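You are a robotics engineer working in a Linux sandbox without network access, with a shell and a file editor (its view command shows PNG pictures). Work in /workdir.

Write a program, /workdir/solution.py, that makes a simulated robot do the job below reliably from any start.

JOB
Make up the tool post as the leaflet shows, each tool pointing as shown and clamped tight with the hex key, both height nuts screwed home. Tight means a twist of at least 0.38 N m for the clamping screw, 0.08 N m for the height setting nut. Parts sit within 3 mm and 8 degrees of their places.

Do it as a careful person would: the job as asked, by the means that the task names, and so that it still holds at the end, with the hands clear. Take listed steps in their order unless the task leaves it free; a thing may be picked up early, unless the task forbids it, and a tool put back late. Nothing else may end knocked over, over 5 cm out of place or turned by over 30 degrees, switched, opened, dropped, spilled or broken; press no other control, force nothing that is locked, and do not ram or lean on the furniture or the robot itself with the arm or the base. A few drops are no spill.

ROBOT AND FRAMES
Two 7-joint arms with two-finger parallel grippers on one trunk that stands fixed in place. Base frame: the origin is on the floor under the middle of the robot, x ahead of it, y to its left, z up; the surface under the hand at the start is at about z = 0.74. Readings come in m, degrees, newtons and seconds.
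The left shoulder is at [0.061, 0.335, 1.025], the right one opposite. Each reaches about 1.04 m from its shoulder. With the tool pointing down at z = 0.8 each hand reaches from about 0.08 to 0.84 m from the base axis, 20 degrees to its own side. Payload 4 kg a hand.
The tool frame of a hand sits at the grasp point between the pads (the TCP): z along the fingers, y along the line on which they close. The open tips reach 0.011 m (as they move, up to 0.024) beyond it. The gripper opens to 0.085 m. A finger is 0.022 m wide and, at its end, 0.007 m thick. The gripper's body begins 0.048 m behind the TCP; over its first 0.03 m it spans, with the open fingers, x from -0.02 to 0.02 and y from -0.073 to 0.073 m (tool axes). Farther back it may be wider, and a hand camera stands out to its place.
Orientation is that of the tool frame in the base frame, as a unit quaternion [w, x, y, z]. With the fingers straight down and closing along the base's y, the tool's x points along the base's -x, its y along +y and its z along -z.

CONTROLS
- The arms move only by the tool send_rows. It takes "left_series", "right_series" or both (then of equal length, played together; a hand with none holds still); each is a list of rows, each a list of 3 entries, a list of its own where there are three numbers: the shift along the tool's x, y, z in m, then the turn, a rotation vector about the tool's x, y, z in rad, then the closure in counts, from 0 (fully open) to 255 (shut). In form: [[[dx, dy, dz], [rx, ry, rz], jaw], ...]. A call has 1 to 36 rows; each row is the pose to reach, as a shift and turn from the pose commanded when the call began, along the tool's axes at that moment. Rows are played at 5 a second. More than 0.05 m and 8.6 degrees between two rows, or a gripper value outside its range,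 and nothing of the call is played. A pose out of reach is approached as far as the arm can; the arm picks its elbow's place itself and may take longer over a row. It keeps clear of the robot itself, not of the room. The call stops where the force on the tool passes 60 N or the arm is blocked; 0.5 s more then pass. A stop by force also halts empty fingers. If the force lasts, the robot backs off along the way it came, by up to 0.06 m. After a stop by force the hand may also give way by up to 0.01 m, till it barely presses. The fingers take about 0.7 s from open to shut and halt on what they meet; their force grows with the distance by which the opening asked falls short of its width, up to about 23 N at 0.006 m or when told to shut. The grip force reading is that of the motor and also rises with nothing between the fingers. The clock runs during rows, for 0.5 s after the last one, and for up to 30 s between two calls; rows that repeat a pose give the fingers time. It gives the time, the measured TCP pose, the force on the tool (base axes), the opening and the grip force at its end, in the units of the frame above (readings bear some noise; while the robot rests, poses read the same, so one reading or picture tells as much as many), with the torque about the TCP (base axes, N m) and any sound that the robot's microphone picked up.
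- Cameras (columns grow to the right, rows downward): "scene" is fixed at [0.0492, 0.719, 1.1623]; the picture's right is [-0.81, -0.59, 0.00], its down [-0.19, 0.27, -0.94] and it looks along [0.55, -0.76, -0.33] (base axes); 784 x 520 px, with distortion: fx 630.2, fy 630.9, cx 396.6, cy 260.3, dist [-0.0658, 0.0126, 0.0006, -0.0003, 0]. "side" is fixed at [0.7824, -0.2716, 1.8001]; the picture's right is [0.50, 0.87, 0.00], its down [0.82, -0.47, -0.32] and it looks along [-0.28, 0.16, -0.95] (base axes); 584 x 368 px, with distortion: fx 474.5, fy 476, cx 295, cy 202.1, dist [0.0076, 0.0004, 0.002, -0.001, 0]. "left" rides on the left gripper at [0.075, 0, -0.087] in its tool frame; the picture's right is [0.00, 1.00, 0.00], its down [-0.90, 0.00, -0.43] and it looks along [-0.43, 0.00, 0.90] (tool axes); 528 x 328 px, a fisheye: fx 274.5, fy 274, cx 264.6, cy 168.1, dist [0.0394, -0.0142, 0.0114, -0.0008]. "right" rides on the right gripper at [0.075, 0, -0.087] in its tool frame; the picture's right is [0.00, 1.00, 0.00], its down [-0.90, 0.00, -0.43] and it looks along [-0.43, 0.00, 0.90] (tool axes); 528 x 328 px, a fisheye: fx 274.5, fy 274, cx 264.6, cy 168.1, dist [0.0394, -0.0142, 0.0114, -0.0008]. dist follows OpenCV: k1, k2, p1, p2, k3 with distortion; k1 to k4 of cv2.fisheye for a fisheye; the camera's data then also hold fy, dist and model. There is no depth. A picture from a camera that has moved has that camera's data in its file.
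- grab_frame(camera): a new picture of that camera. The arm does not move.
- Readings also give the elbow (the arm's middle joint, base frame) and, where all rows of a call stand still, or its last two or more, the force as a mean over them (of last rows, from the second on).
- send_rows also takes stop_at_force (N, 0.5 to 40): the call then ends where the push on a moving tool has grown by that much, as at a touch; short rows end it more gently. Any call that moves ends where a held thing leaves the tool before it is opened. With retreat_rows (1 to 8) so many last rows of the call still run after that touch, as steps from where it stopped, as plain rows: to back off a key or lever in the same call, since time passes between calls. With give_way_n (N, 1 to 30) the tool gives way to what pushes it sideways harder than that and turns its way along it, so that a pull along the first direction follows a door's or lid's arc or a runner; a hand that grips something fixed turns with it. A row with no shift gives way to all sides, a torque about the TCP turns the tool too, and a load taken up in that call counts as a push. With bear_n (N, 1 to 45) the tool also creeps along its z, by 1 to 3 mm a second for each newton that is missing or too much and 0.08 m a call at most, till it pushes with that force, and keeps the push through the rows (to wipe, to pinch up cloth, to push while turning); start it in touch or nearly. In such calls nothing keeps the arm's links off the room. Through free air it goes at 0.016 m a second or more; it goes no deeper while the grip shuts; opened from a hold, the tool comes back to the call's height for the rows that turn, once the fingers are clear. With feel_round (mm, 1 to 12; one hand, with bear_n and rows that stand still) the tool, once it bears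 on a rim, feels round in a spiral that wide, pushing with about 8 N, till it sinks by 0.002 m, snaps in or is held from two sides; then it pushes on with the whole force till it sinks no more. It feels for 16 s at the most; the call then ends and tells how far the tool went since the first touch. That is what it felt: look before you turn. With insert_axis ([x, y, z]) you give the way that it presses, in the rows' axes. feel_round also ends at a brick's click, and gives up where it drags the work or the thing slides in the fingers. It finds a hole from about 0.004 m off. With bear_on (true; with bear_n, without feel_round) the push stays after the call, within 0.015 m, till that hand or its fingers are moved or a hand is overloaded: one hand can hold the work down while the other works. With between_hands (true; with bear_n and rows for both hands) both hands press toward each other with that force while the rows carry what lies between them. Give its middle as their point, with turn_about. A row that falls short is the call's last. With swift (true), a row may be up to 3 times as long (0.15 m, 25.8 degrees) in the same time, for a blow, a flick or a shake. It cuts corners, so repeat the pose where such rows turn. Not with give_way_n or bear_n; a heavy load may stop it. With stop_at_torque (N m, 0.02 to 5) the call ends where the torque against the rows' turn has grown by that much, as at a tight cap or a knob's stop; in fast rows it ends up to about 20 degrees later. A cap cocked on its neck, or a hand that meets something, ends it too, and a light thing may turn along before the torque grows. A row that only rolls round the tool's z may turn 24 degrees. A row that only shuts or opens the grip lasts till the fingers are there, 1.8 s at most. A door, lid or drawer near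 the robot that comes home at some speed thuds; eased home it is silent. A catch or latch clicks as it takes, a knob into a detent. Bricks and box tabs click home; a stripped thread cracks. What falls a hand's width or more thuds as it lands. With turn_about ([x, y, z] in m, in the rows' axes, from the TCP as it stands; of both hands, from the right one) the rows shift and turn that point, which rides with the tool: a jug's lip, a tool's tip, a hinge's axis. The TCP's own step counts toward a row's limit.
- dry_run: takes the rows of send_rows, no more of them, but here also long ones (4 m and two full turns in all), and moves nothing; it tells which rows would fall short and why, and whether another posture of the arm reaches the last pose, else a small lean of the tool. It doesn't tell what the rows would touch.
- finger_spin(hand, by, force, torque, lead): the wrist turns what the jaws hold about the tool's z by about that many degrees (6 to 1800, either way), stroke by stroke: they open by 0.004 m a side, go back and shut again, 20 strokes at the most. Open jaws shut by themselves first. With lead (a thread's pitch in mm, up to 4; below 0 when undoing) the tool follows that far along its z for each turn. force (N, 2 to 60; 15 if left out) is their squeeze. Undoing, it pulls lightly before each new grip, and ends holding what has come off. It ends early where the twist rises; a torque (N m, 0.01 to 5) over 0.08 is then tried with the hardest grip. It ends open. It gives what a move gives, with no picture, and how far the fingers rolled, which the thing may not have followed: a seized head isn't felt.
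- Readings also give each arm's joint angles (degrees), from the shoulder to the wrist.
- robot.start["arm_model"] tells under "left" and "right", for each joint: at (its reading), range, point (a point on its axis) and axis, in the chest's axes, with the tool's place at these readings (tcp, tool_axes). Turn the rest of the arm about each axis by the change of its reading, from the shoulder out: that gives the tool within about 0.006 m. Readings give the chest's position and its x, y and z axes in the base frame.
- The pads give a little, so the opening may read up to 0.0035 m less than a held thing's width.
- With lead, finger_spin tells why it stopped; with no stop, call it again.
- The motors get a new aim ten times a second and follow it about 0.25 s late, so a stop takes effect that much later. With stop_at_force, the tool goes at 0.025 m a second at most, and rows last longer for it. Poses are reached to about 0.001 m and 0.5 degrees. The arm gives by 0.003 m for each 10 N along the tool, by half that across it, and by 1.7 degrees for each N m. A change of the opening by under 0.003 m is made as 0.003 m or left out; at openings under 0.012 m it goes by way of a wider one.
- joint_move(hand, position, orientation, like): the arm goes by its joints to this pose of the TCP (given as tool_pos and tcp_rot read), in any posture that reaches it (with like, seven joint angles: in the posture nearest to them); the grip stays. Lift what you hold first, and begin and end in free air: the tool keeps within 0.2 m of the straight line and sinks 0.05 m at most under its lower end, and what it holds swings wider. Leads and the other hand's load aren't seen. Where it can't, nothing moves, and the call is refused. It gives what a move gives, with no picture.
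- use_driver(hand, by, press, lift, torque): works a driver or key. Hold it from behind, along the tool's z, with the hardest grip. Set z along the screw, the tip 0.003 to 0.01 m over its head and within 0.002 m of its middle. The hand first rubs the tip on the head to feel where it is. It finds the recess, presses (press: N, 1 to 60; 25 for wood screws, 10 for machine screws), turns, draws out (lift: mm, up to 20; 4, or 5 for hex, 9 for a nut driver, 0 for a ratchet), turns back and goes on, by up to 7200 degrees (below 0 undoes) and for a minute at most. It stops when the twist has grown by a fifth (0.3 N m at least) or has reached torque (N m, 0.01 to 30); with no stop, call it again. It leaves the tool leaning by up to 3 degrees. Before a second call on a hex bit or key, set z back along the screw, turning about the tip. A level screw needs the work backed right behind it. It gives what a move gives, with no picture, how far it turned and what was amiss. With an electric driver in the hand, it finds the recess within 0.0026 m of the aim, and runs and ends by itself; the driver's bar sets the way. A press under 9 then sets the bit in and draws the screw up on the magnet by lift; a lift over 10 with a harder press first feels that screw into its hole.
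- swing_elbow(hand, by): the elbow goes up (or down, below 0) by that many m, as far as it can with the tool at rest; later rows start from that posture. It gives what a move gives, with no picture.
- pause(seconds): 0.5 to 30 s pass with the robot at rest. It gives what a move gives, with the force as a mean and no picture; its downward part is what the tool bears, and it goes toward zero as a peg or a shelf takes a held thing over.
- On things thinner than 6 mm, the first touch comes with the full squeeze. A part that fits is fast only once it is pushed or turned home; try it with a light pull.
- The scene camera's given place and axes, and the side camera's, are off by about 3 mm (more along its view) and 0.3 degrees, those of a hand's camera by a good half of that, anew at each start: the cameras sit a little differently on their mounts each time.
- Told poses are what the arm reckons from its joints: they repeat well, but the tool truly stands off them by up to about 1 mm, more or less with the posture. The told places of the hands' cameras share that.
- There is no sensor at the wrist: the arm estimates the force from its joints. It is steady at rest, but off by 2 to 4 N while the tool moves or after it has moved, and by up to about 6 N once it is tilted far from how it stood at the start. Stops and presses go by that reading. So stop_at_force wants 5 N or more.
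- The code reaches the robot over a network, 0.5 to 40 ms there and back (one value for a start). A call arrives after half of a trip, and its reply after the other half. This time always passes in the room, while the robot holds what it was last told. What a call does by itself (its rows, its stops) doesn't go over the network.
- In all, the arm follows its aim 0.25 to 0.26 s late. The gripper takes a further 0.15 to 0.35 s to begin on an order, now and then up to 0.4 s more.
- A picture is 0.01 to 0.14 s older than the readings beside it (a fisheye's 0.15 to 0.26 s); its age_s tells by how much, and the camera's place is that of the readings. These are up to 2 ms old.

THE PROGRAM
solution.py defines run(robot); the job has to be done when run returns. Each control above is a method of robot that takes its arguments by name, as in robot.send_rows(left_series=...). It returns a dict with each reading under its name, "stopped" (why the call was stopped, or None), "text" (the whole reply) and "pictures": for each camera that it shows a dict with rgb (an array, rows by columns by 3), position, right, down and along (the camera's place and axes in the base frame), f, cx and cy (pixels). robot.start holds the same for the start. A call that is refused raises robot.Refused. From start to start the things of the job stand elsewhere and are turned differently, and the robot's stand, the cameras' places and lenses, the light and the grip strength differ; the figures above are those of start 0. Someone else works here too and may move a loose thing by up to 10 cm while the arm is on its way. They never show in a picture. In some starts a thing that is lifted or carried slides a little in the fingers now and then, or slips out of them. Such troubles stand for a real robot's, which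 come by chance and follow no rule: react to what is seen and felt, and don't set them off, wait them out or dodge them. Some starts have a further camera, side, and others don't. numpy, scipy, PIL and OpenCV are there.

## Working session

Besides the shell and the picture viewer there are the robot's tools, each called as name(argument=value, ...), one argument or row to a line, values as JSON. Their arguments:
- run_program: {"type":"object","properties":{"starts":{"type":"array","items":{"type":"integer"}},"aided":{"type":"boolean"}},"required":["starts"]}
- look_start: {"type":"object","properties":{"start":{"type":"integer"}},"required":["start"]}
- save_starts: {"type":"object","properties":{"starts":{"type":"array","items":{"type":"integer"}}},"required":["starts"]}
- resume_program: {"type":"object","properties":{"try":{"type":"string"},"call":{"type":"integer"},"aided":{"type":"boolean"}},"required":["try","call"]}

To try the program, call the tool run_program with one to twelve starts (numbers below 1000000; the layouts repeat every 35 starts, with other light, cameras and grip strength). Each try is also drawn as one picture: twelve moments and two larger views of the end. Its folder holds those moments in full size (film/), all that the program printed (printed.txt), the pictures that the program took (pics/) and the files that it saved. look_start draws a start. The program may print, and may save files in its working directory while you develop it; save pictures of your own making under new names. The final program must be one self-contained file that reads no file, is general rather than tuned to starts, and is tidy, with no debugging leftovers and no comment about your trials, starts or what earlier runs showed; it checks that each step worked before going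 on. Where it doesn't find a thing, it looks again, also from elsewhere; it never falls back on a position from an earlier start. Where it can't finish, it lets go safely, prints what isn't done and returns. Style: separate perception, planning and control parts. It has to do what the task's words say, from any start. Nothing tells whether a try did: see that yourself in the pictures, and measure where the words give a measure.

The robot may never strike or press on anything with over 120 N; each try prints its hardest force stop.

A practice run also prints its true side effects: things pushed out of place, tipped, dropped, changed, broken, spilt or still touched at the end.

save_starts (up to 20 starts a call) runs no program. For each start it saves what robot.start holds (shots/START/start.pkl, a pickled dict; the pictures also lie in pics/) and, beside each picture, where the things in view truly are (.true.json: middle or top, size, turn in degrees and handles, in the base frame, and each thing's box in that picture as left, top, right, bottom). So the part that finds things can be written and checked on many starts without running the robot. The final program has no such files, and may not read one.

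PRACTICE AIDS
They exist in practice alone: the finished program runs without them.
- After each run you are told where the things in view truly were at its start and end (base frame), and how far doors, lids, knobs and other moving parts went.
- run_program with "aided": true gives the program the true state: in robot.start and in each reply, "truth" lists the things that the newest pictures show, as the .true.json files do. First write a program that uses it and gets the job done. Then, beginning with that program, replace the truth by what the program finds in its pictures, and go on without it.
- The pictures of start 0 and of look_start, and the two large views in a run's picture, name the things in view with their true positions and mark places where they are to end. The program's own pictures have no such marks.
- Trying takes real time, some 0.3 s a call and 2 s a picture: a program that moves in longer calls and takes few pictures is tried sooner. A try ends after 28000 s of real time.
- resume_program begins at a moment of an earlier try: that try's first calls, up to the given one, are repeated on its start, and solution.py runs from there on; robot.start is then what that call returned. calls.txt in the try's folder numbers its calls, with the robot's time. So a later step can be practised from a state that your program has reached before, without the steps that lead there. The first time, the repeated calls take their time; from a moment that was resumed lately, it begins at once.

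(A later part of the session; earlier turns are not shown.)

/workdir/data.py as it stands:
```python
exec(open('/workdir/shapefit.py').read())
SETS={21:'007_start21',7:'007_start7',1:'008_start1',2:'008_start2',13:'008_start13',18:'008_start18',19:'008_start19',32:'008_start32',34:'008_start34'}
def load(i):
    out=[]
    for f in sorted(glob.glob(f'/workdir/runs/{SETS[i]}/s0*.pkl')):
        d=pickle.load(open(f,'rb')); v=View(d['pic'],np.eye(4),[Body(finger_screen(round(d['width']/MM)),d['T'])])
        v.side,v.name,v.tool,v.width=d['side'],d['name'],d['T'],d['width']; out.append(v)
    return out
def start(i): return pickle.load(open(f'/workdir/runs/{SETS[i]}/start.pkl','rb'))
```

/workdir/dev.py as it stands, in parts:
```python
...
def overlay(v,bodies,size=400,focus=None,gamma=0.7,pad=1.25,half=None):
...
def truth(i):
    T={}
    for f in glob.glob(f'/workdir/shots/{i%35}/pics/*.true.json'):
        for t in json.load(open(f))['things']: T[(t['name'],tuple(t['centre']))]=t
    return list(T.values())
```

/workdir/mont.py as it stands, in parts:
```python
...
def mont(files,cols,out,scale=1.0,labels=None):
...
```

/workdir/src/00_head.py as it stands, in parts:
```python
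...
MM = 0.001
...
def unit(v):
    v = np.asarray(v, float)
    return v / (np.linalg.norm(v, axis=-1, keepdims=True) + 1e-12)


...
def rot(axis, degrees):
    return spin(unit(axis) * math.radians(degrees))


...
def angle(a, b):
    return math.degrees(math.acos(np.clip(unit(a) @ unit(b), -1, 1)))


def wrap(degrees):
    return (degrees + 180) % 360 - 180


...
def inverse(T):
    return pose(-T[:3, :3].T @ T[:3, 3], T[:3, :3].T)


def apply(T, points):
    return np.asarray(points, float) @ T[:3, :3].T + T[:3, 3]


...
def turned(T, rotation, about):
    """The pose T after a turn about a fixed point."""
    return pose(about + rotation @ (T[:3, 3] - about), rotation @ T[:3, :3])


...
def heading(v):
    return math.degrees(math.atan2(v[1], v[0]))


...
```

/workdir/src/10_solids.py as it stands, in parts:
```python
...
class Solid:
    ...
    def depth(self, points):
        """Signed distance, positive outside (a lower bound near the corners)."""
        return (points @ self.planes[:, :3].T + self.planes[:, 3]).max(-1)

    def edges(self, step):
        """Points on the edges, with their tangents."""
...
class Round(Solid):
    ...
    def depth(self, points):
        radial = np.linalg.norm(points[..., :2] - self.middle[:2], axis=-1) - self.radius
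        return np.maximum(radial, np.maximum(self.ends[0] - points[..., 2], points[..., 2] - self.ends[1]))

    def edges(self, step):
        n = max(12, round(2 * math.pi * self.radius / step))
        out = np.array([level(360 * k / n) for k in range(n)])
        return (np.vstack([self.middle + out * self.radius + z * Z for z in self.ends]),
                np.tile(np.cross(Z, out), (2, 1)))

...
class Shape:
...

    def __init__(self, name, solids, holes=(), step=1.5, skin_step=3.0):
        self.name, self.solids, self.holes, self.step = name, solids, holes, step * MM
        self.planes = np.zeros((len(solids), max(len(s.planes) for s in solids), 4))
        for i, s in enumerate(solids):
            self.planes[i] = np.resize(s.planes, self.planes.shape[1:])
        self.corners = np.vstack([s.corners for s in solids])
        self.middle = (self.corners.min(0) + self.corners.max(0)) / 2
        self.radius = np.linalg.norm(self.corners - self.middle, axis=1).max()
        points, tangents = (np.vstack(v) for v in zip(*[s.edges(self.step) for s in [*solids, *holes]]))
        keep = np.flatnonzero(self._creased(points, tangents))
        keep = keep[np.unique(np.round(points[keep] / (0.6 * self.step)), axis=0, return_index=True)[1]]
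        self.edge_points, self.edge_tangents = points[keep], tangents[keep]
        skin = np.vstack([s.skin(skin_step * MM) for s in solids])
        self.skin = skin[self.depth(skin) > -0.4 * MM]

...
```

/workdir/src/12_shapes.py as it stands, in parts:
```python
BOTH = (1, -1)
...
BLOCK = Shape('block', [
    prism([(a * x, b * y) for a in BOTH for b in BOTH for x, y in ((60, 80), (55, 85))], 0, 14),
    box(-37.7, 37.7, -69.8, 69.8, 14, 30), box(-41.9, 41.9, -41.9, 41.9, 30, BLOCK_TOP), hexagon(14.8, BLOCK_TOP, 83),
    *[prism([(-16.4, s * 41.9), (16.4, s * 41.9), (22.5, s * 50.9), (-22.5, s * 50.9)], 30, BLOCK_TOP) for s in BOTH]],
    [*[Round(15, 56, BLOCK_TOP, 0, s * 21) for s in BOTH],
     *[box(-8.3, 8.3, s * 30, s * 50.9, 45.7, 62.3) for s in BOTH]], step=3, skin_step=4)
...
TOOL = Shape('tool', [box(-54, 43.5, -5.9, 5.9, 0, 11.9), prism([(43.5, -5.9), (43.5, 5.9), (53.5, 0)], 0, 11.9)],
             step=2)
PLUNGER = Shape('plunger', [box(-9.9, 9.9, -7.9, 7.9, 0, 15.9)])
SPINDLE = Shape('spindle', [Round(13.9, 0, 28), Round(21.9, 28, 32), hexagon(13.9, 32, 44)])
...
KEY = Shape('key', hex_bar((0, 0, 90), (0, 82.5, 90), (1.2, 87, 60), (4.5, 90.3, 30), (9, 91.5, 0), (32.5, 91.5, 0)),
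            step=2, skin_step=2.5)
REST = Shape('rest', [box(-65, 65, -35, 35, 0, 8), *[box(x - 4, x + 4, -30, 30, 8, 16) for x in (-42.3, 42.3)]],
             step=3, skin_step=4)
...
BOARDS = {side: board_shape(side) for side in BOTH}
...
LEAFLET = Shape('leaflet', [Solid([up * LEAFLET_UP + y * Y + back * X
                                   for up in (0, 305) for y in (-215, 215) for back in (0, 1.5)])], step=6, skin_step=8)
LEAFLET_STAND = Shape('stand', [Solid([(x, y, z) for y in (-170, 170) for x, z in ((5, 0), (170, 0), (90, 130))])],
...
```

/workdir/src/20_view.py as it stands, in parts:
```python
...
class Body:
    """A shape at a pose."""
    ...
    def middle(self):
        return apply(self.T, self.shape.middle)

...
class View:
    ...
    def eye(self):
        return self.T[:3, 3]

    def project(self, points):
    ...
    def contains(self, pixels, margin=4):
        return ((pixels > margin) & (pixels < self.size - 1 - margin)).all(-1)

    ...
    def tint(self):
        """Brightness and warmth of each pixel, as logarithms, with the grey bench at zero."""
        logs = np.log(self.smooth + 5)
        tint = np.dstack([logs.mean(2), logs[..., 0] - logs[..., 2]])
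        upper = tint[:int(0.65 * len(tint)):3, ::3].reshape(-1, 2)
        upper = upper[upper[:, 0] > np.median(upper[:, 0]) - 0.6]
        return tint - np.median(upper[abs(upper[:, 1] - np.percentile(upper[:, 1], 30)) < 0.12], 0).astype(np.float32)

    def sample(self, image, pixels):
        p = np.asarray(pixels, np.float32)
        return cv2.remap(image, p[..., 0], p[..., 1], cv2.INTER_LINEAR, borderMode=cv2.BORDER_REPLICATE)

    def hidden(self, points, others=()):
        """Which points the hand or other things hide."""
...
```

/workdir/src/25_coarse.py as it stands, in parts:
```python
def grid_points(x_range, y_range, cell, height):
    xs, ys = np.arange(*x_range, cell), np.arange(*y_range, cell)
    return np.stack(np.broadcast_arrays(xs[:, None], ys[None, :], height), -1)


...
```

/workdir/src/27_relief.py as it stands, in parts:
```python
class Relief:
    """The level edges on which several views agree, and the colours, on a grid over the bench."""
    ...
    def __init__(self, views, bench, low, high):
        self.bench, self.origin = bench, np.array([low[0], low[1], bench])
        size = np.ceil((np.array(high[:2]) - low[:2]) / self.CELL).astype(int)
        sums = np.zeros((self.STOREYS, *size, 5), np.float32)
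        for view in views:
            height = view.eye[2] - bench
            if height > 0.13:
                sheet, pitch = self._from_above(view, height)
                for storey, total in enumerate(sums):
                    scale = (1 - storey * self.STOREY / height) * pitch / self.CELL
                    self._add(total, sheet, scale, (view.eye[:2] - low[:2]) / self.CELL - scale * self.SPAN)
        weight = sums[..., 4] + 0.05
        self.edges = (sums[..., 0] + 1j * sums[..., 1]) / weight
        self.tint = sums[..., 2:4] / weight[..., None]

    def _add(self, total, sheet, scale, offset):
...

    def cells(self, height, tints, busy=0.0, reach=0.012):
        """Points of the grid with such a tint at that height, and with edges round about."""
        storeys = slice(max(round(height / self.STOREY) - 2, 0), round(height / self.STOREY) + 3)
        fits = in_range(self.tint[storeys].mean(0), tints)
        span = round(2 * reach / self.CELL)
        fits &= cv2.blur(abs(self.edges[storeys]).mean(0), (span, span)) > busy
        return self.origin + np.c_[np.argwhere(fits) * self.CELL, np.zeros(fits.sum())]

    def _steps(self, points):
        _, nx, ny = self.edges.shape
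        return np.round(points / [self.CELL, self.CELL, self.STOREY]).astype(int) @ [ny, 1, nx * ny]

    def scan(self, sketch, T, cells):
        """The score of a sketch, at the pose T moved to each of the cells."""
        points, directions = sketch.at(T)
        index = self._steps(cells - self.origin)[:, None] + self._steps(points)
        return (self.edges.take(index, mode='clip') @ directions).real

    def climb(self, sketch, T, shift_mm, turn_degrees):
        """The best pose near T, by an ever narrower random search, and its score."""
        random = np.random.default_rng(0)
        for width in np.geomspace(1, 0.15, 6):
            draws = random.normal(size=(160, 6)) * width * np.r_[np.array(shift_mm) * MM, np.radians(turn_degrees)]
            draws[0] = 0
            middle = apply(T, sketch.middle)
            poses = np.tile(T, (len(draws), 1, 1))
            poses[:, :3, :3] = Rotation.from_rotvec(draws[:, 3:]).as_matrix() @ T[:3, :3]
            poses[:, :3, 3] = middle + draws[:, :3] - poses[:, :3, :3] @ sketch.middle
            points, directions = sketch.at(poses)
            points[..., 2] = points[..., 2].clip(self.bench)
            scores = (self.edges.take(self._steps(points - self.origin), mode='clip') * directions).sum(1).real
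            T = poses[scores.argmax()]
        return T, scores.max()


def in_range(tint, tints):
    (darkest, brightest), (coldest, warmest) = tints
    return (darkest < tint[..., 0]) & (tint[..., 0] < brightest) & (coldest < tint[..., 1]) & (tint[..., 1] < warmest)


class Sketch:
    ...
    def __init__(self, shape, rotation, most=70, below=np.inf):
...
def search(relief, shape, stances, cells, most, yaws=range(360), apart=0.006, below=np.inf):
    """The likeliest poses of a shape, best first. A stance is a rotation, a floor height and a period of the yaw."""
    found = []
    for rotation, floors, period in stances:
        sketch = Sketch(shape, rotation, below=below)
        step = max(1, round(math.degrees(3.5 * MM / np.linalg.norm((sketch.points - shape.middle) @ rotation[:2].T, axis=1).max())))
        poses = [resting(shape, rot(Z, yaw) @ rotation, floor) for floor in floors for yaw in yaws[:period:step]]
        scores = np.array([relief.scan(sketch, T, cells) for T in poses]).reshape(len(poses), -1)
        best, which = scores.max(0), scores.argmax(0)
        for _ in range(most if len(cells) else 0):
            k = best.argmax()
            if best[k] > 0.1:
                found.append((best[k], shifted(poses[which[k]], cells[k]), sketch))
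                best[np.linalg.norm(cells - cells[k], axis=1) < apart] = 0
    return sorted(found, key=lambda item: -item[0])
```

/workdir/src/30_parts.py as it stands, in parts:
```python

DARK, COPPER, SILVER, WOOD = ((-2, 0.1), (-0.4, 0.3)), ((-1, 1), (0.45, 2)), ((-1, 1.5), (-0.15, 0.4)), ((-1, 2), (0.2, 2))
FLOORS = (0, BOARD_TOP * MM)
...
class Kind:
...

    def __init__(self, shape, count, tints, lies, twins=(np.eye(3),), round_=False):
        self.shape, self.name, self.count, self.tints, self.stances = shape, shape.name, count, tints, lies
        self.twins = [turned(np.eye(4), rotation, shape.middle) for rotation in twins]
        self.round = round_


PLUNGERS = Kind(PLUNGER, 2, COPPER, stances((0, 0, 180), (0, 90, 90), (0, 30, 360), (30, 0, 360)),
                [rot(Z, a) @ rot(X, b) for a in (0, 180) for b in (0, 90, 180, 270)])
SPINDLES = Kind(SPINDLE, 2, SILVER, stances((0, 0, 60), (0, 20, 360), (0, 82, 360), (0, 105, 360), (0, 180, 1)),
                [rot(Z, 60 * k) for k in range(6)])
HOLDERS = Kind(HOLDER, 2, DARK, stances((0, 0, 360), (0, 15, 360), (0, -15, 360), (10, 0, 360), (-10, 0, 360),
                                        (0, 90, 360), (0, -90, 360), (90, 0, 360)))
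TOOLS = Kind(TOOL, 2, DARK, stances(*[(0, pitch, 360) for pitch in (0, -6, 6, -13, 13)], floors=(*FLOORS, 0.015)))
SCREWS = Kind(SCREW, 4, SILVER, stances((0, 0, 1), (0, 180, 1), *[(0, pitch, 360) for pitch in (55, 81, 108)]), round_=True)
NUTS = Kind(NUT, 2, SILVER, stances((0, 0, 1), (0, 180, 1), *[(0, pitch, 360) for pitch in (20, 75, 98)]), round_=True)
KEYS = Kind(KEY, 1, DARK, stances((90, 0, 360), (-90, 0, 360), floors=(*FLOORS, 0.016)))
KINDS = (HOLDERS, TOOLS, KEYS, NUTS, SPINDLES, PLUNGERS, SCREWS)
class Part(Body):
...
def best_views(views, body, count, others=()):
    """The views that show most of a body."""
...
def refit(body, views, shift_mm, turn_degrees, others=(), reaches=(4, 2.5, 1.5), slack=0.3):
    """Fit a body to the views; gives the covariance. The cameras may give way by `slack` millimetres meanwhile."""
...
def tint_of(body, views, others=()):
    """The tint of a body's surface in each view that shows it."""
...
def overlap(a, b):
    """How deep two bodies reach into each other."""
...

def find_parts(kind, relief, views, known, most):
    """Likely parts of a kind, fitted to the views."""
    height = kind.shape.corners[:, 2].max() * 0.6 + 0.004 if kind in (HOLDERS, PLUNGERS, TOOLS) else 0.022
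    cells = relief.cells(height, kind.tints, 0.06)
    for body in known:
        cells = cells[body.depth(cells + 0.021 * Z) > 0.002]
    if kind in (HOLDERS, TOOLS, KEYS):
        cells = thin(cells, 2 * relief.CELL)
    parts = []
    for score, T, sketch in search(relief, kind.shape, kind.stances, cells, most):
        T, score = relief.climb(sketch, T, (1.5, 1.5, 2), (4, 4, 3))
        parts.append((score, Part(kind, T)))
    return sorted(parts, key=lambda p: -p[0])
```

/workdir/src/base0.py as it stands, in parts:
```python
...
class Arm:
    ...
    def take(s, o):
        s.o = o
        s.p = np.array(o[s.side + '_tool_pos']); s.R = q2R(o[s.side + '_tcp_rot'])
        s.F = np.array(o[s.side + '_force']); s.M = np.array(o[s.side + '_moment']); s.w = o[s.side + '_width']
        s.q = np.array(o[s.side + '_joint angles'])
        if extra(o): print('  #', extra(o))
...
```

View /workdir/v/a.png

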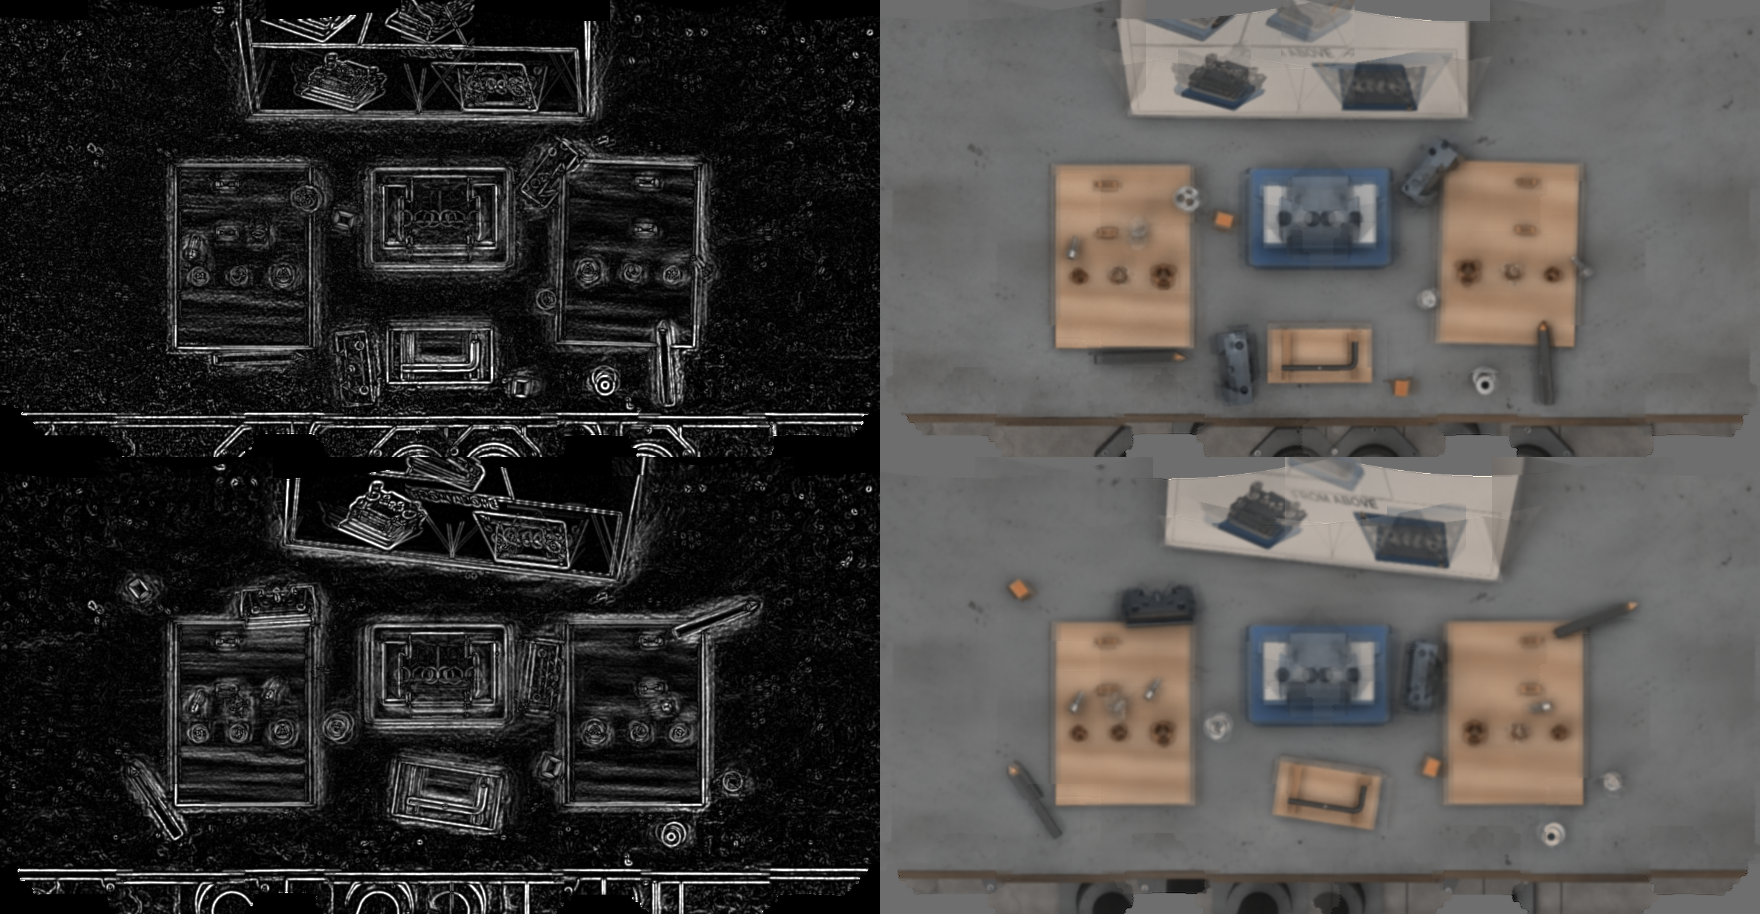

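```bash
cd /workdir && python3 - <<'EOF'
s=open('src/27_relief.py').read()
s=s.replace('''        self.tint = sums[..., 2:4] / weight[..., None]
''','''        self.soft = np.array([cv2.GaussianBlur(e.view(np.float32).reshape(*size, 2), (0, 0), 1.0) for e in self.edges])
        self.soft = self.soft.view(np.complex64)[..., 0]
        self.tint = sums[..., 2:4] / weight[..., None]
        self.busy = cv2.blur(abs(self.edges[3:14]).max(0), (11, 11))
''')
a=s.index('    def cells('); b=s.index('    def _steps')
s=s[:a]+'''    def cells(self, heights, tints, busy):
        """Points of the bench above which there is such a tint at one of the heights, with edges round about."""
        fits = np.any([in_range(cv2.blur(self.tint[round(h * MM / self.STOREY)], (3, 3)), tints) for h in heights], 0)
        index = 2 * np.argwhere((fits & (self.busy > busy))[::2, ::2])
        return self.origin + np.c_[index * self.CELL, np.zeros(len(index))]

    def front_edge(self, before):
        """The x of the bench's front edge: the longest line across the grid before that x."""
        lines = self.edges[0, :round((before - self.origin[0]) / self.CELL)].real.mean(1)
        return self.origin[0] + self.CELL * np.argmin(lines)

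'''+s[b:]
s=s.replace("return (self.edges.take(index, mode='clip') @ directions).real","return (self.soft.take(index, mode='clip') @ directions).real")
s=s.replace("if best[k] > 0.1:","if best[k] > 0.04:")
s=s.replace("scores = (self.edges.take(self._steps(points - self.origin), mode='clip') * directions).sum(1).real","field = self.soft if width > 0.4 else self.edges\n            scores = (field.take(self._steps(points - self.origin), mode='clip') * directions).sum(1).real")
open('src/27_relief.py','w').write(s)

s=open('src/10_solids.py').read()
s=s.replace("step=1.5, skin_step=3.0):","step=1.5, skin_step=3.0, middle=None):")
s=s.replace("self.middle = (self.corners.min(0) + self.corners.max(0)) / 2","self.middle = (self.corners.min(0) + self.corners.max(0)) / 2 if middle is None else np.array(middle) * MM")
open('src/10_solids.py','w').write(s)
s=open('src/12_shapes.py').read()
s=s.replace("step=2, skin_step=2.5)","step=2, skin_step=2.5, middle=(0, 0, 55))")
s=s.replace("step=6, skin_step=8)","step=6, skin_step=8,\n                middle=(0, 0, 0))")
open('src/12_shapes.py','w').write(s)

s=open('src/30_parts.py').read()
a=s.index('def find_parts'); s=s[:a]
s=s.replace("DARK, COPPER, SILVER, WOOD = ((-2, 0.1), (-0.4, 0.3)), ((-1, 1), (0.45, 2)), ((-1, 1.5), (-0.15, 0.4)), ((-1, 2), (0.2, 2))",
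"""# Tints: a range of brightness and a range of warmth.
DARK, COPPER, SILVER = ((-3, -0.15), (-0.4, 0.3)), ((-1, 0.5), (0.55, 2)), ((-0.6, 1.5), (-0.1, 0.35))
WOOD, GOLD, WHITE = ((-0.3, 2), (0.3, 2)), ((-0.3, 2), (0.55, 3)), ((0.1, 3), (-0.2, 0.4))""")
s=s.replace("def __init__(self, shape, count, tints, lies,","def __init__(self, shape, count, tints, heights, lies,")
s=s.replace("        self.twins =","        self.heights = heights\n        self.twins =")
s=s.replace("PLUNGER, 2, COPPER,","PLUNGER, 2, COPPER, (15, 24),").replace("SPINDLE, 2, SILVER,","SPINDLE, 2, SILVER, (18, 27, 42, 54),").replace("HOLDER, 2, DARK,","HOLDER, 2, DARK, (36, 45),").replace("TOOL, 2, DARK,","TOOL, 2, DARK, (12, 21, 27),").replace("SCREW, 4, SILVER,","SCREW, 4, SILVER, (9, 18, 27, 39),").replace("NUT, 2, SILVER,","NUT, 2, SILVER, (21, 30, 39),").replace("KEY, 1, DARK,","KEY, 1, DARK, (6, 15, 21),")
s+='''def find_fixture(relief, views, shape, cells, yaws, others=(), below=np.inf):
    """A thing that stands flat on the bench at one of the cells; None if there is none."""
    bodies = []
    for _, T, sketch in search(relief, shape, [(np.eye(3), [0], None)], cells, 3, yaws, below=below):
        bodies.append(Body(shape, relief.climb(sketch, T, (2, 2, 0), (0, 0, 1.5))[0]))
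        refit(bodies[-1], best_views(views, bodies[-1], 5, others), (3, 3, 0.3), (0, 0, 2), others)
    best = max(bodies, key=lambda body: body.match, default=None)
    return best if best and best.match > 0.35 else None


def settle_tool(tool, views, others):
    """Tell which end of a tool is the point and which face bears the gold insert."""
    variants = []
    for flip, roll in itertools.product((0, 180), (0, 90, 180, 270)):
        variant = Part(TOOLS, tool.T @ turned(np.eye(4), rot(Z, flip) @ rot(X, roll), TOOL.middle))
        refit(variant, views, 1.5, 3, others, (3, 1.5))
        gold = 0.0
        for view in views:
            points = apply(variant.T, INSERT)
            facing = unit(view.eye - points[0]) @ variant.T[:3, 2]
            seen = view.contains(view.project(points)) & ~view.hidden(points, others)
            if facing > 0.25 and seen.all():
                gold += facing * (in_range(view.sample(view.tint, view.project(points)[None]), GOLD).mean() - 0.4)
        variants.append((variant.match + 0.15 * gold, variant))
    return max(variants, key=lambda item: item[0])[1]


def find_parts(wanted, relief, views, known, cells_allowed):
    """Find so many parts of each kind. Large and sure ones go first and explain their edges away."""
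    found = []
    for kinds in ((HOLDERS, TOOLS, KEYS), (NUTS, SPINDLES, PLUNGERS), (SCREWS,)):
        others, candidates = [*known, *found], []
        for kind in (k for k in kinds if wanted.get(k)):
            cells = relief.cells(kind.heights, kind.tints, 0.1)
            cells = cells[cells_allowed(cells)]
            for body in others:
                if body.shape not in BOARDS.values():
                    cells = cells[body.depth(cells + max(0.018, body.middle[2] - relief.bench) * Z) > 0.002]
            seeds = [relief.climb(sketch, T, (1.5, 1.5, 2), (5, 5, 3))
                     for _, T, sketch in search(relief, kind.shape, kind.stances, cells, wanted[kind] + 3)]
            tried = []
            for T, _ in sorted(seeds, key=lambda seed: -seed[1]):
                part = Part(kind, T)
                near = [p for p in tried if np.linalg.norm(p.middle - part.middle) < 0.012]
                if (len(tried) < 4 * wanted[kind] + 8 and len(near) < 4
                        and all(np.abs(p.T[:3, 2] - T[:3, 2]).max() > 0.2 or np.linalg.norm(p.middle - part.middle) > 0.003
                                or not kind.round and angle(p.T[:3, 0], T[:3, 0]) > 15 for p in near)
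                        and all(overlap(part, body) < 0.005 for body in others)):
                    tried.append(Part(kind, T))
                    shown = best_views(views, part, 5, others)
                    refit(part, shown, 2, 5, others)
                    tints = tint_of(part, shown, others)
                    if len(tints) and kind.tints[1][0] - 0.1 < np.median(tints[:, 1]) < kind.tints[1][1] + 0.1:
                        candidates.append(part)
        for part in sorted(candidates, key=lambda p: -p.evidence * p.match):
            if (part.match > 0.42 and sum(p.kind is part.kind for p in found) < wanted[part.kind]
                    and all(max(overlap(part, b), overlap(b, part)) < 0.003 for b in [*known, *found])):
                if part.kind is TOOLS:
                    part = settle_tool(part, best_views(views, part, 6, others), others)
                found.append(part)
    return found
'''
open('src/30_parts.py','w').write(s)
s=open('src/12_shapes.py').read()
s=s.replace("PLUNGER = Shape","INSERT = np.array([(45.5, -2, 13), (45.5, 0, 13), (45.5, 2, 13), (47.5, 0, 13), (49.5, 0, 13)]) * MM\nPLUNGER = Shape")
open('src/12_shapes.py','w').write(s)
EOF
cat > t9.py <<'EOF'
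exec(open('data.py').read())
res=pickle.load(open('mounts.pkl','rb'))
NAME={'plunger':'locking plunger','spindle':'cam spindle','holder':'spare tool holder','tool':'spare turning tool','screw':'clamping screw','nut':'height setting nut','key':'large hex key'}
for i in map(int,sys.argv[1:]):
    vs=load(i)
    for v in vs: v.T=v.told@res[i,v.side][0]
    vs=[v for v in vs if v.name=='survey']
    block=Body(BLOCK,res[i,'left'][1]); b=block.T[:3,3].copy(); b[2]=0.74
    t0=time.time()
    R=Relief(vs,0.74,b-[.31,.55,0],b+[.29,.55,0])
    known=[block]; front=R.front_edge(b[0]-0.2)
    around=lambda c,r:b+c+grid_points((-r,r),(-r,r),.003,0).reshape(-1,3)
    for s in BOTH: known.append(find_fixture(R,vs,BOARDS[s],around([-.05,s*.245,0],.05),range(-20,21),known))
    c=R.cells([9],WOOD,0); c=c[(c[:,0]>front)&np.all([k.depth(c+.005*Z)>.02 for k in known],0)]
    known.append(find_fixture(R,vs,REST,c,range(180),known))
    leaf=find_fixture(R,vs,LEAFLET,around([.17,0,0],.1),range(-25,26),known,below=0.08)
    print('START',i,'front',round(front-b[0],3),[(k.shape.name,round(k.match,2),np.round((k.T[:3,3]-b)[:2],3).tolist(),round(heading(k.T[:3,0]))) for k in known[3:]+[leaf] if k],round(time.time()-t0,1))
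    def allowed(c):
        l=apply(inverse(leaf.T),c)
        return (c[:,0]>front+.008)&((l[:,0]<0)|(abs(l[:,1])>.23))
    P=find_parts({k:k.count for k in KINDS},R,vs,known,allowed); print('  time',round(time.time()-t0,1),len(P))
    TT=truth(i); ims=[]
    for p in P:
        ts=[t for t in TT if t['name']==NAME[p.kind.name]]; m=apply(p.T,(p.shape.corners.min(0)+p.shape.corners.max(0))/2)
        t=min(ts,key=lambda t:np.linalg.norm(m-t['centre']),default=None); e=np.linalg.norm(m-t['centre'])*1e3 if t else 999
        tilt=angle(p.T[:3,2],Z); yaw=heading(p.T[:3,0])
        bad=e>3 or (p.kind not in(KEYS,PLUNGERS) and abs(tilt-t['tilt'])>8) or (p.kind is TOOLS and tilt<30 and abs(wrap(yaw+90-t['yaw']))>5)
        if bad or p.match<0.55: print('  ','BAD' if bad else '   ',p.kind.name,round(p.match,2),round(p.evidence),np.round(m,3),round(tilt),round(yaw),'|',t and (t['centre'],t['tilt'],t['yaw']))
        ims.append(overlay(best_views(vs,p,1,known)[0],[p],200))
    for t in TT:
        if t['name'] in NAME.values() and not any(np.linalg.norm(p.middle-t['centre'])<(.02 if 'key' in t['name'] else .004) for p in P): print('   MISSED',t['name'],t['centre'],t['tilt'])
    pickle.dump([(p.kind.name,p.T) for p in P]+[(k.shape.name,k.T) for k in known+[leaf]],open(f'v/scene{i}.pkl','wb'))
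    mont(ims,8,f'v/s{i}.png')
EOF
(python3 t9.py 19 7 1 2 13 > v/o1.txt 2>&1 & python3 t9.py 18 21 32 34 > v/o2.txt 2>&1; wait); cat v/o1.txt v/o2.txt
```

```text
START 19 front -0.258 [('rest', np.float64(0.73), [-0.175, -0.0], 90), ('leaflet', np.float64(0.83), [0.13, 0.028], -1)] 9.0
  time 90.3 13
   BAD screw 0.71 36 [0.682 0.332 0.766] 9 -4 | ([0.68, 0.33, 0.765], 0, -90.0)
   BAD screw 0.66 33 [ 0.685 -0.163  0.767] 10 3 | ([0.684, -0.16, 0.765], 0, -92.0)
   MISSED locking plunger [0.539, -0.022, 0.748] 0
   MISSED cam spindle [0.734, 0.304, 0.771] 0
   MISSED clamping screw [0.694, -0.244, 0.751] 110
   MISSED height setting nut [0.548, -0.125, 0.755] 0
   MISSED clamping screw [0.716, 0.388, 0.754] 80
START 7 front -0.258 [('rest', np.float64(0.72), [-0.152, -0.01], 81), ('leaflet', np.float64(0.79), [0.146, -0.01], -7)] 9.9
  time 86.8 11
   MISSED spare tool holder [0.602, -0.251, 0.768] 0
   MISSED locking plunger [0.711, 0.255, 0.748] 0
   MISSED clamping screw [0.562, -0.396, 0.754] 81
   MISSED clamping screw [0.586, 0.088, 0.754] 81
   MISSED clamping screw [0.57, 0.182, 0.754] 81
START 1 front -0.258 [('rest', np.float64(0.76), [-0.192, -0.022], 69), ('leaflet', np.float64(0.75), [0.109, 0.045], -5)] 9.8
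  time 107.6 10
   BAD tool 0.82 177 [ 0.749 -0.302  0.747] 179 -113 | ([0.749, -0.304, 0.746], 0, -23.0)
   BAD tool 0.82 177 [ 0.749 -0.302  0.747] 179 -113 | ([0.749, -0.304, 0.746], 0, -23.0)
   BAD nut 0.48 52 [ 0.451 -0.241  0.755] 9 121 | ([0.449, -0.239, 0.755], 0, 147.0)
   MISSED locking plunger [0.708, 0.161, 0.757] 0
   MISSED cam spindle [0.635, 0.176, 0.771] 0
   MISSED spare turning tool [0.492, 0.28, 0.755] 9
   MISSED clamping screw [0.626, -0.216, 0.754] 81
   MISSED clamping screw [0.612, -0.287, 0.754] 81
   MISSED clamping screw [0.599, 0.203, 0.754] 81
   MISSED clamping screw [0.615, 0.277, 0.754] 81
   MISSED height setting nut [0.692, 0.344, 0.752] 98
   MISSED large hex key [0.462, -0.041, 0.759] 0
START 2 front -0.256 [('rest', np.float64(0.74), [-0.196, 0.022], 93), ('leaflet', np.float64(0.81), [0.143, 0.055], -4)] 13.0
  time 111.7 12
   BAD tool 0.81 173 [0.47  0.166 0.745] 179 -31 | ([0.462, 0.17, 0.746], 0, -121.0)
   BAD key 0.47 86 [0.82  0.247 0.742] 91 -4 | ([0.459, 0.053, 0.759], 0, -87.0)
   BAD screw 0.72 40 [ 0.583 -0.221  0.765] 10 8 | ([0.58, -0.22, 0.765], 0, -90.0)
   MISSED locking plunger [0.528, -0.249, 0.757] 0
   MISSED cam spindle [0.676, -0.327, 0.75] 82
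   MISSED spare turning tool [0.467, -0.183, 0.746] 0
   MISSED spare tool holder [0.653, 0.199, 0.777] 0
   MISSED clamping screw [0.599, -0.284, 0.754] 81
   MISSED clamping screw [0.634, 0.299, 0.754] 81
   MISSED clamping screw [0.583, 0.369, 0.745] 81
   MISSED large hex key [0.459, 0.053, 0.759] 0
START 13 front -0.258 [('rest', np.float64(0.77), [-0.169, -0.016], 101), ('leaflet', np.float64(0.73), [0.152, 0.033], 7)] 9.2
  time 40.1 13
   BAD holder 0.67 225 [0.444 0.256 0.766] 1 85 | ([0.444, 0.253, 0.768], 0, 85.0)
   BAD holder 0.59 149 [ 0.509 -0.33   0.757] 90 -21 | ([0.508, -0.348, 0.757], 90, -86.0)
   BAD nut 0.45 37 [ 0.423 -0.203  0.755] 16 6 | ([0.426, -0.2, 0.755], 0, -164.0)
   BAD screw 0.69 34 [0.581 0.284 0.765] 10 -3 | ([0.58, 0.28, 0.765], 0, -90.0)
   BAD screw 0.55 9 [0.58  0.282 0.763] 173 -170 | ([0.58, 0.28, 0.765], 0, -90.0)
Traceback (most recent call last):
  File "/workdir/t9.py", line 29, in <module>
    ims.append(overlay(best_views(vs,p,1,known)[0],[p],200))
                       ~~~~~~~~~~~~~~~~~~~~~~~~^^^
IndexError: list index out of range
START 18 front -0.258 [('rest', np.float64(0.76), [-0.177, 0.034], 84), ('leaflet', np.float64(0.76), [0.115, 0.01], 1)] 8.5
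  time 99.8 12
   BAD key 0.51 111 [ 0.834 -0.134  0.74 ] 89 1 | ([0.527, 0.064, 0.759], 0, -95.0)
   BAD nut 0.43 35 [ 0.728 -0.154  0.765] 14 -92 | ([0.729, -0.158, 0.764], 0, -41.0)
   MISSED locking plunger [0.699, -0.287, 0.757] 0
   MISSED spare turning tool [0.79, -0.281, 0.754] 13
   MISSED cam spindle [0.653, 0.242, 0.771] 0
   MISSED clamping screw [0.673, -0.197, 0.754] 81
   MISSED clamping screw [0.62, -0.269, 0.754] 81
   MISSED clamping screw [0.667, 0.29, 0.754] 81
   MISSED height setting nut [0.567, 0.398, 0.752] 98
   MISSED large hex key [0.527, 0.064, 0.759] 0
START 21 front -0.259 [('rest', np.float64(0.73), [-0.171, 0.043], 101), ('leaflet', np.float64(0.78), [0.148, 0.06], -9)] 15.4
  time 93.4 13
   BAD screw 0.63 31 [ 0.681 -0.173  0.765] 10 4 | ([0.68, -0.17, 0.765], 0, -90.0)
   MISSED spare tool holder [0.701, -0.054, 0.768] 0
   MISSED spare turning tool [0.78, 0.23, 0.754] 10
   MISSED clamping screw [0.652, -0.274, 0.745] 80
   MISSED clamping screw [0.666, 0.43, 0.745] 81
START 32 front -0.258 [('rest', np.float64(0.71), [-0.185, 0.013], 106), ('leaflet', np.float64(0.79), [0.142, -0.0], 11)] 10.9
  time 107.1 12
   BAD key 0.44 70 [ 0.787 -0.223  0.744] 91 12 | ([0.42, -0.057, 0.759], 0, -74.0)
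   MISSED locking plunger [0.444, 0.052, 0.748] 0
   MISSED cam spindle [0.53, 0.125, 0.773] 0
   MISSED clamping screw [0.567, -0.302, 0.754] 81
   MISSED clamping screw [0.547, -0.403, 0.751] 53
   MISSED clamping screw [0.545, 0.239, 0.754] 80
   MISSED large hex key [0.42, -0.057, 0.759] 0
START 34 front -0.258 [('rest', np.float64(0.74), [-0.196, 0.009], 84), ('leaflet', np.float64(0.76), [0.136, 0.036], -5)] 12.0
  time 107.2 13
   BAD tool 0.77 157 [ 0.703 -0.29   0.755] 180 150 | ([0.713, -0.295, 0.755], 0, 59.0)
   BAD key 0.46 68 [ 0.657 -0.113  0.751] 88 -2 | ([0.51, -0.061, 0.759], 0, -96.0)
   BAD screw 0.66 34 [ 0.63  -0.324  0.765] 11 1 | ([0.63, -0.32, 0.765], 0, -90.0)
   BAD screw 0.47 10 [ 0.631 -0.323  0.764] 178 179 | ([0.63, -0.32, 0.765], 0, -90.0)
   MISSED cam spindle [0.797, -0.354, 0.75] 82
   MISSED locking plunger [0.794, -0.116, 0.748] 0
   MISSED spare turning tool [0.514, 0.164, 0.746] 90
   MISSED clamping screw [0.623, -0.426, 0.745] 81
   MISSED clamping screw [0.684, 0.175, 0.754] 81
   MISSED clamping screw [0.66, 0.206, 0.754] 81
   MISSED large hex key [0.51, -0.061, 0.759] 0
```

```bash
cd /workdir && cat > t11.py <<'EOF'
exec(open('data.py').read())
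res=pickle.load(open('mounts.pkl','rb'))
i=int(sys.argv[1])
vs=load(i)
for v in vs: v.T=v.told@res[i,v.side][0]
vs=[v for v in vs if v.name=='survey']
b=res[i,'left'][1][:3,3].copy(); b[2]=.74
R=Relief(vs,0.74,b-[.31,.55,0],b+[.29,.55,0])
ims=[]
t=R.tint[7]
col=np.clip(110*np.exp(t[...,:1]+t[...,1:]*[-.5,0,.5]),0,255).astype(np.uint8)
for k in (HOLDERS,KEYS,PLUNGERS,SCREWS):
    c=R.cells(k.heights,k.tints,0.1); print(k.name,len(c))
    im=col.copy(); ij=np.round((c-R.origin)/R.CELL).astype(int); im[ij[:,0],ij[:,1]]=(0,255,0)
    ims.append(np.ascontiguousarray(im[::-1,::-1]))
mont(ims,2,'v/a.png',1.0)
EOF
python3 t11.py 1
```

```text
holder 19217
key 21341
plunger 529
screw 37359
```

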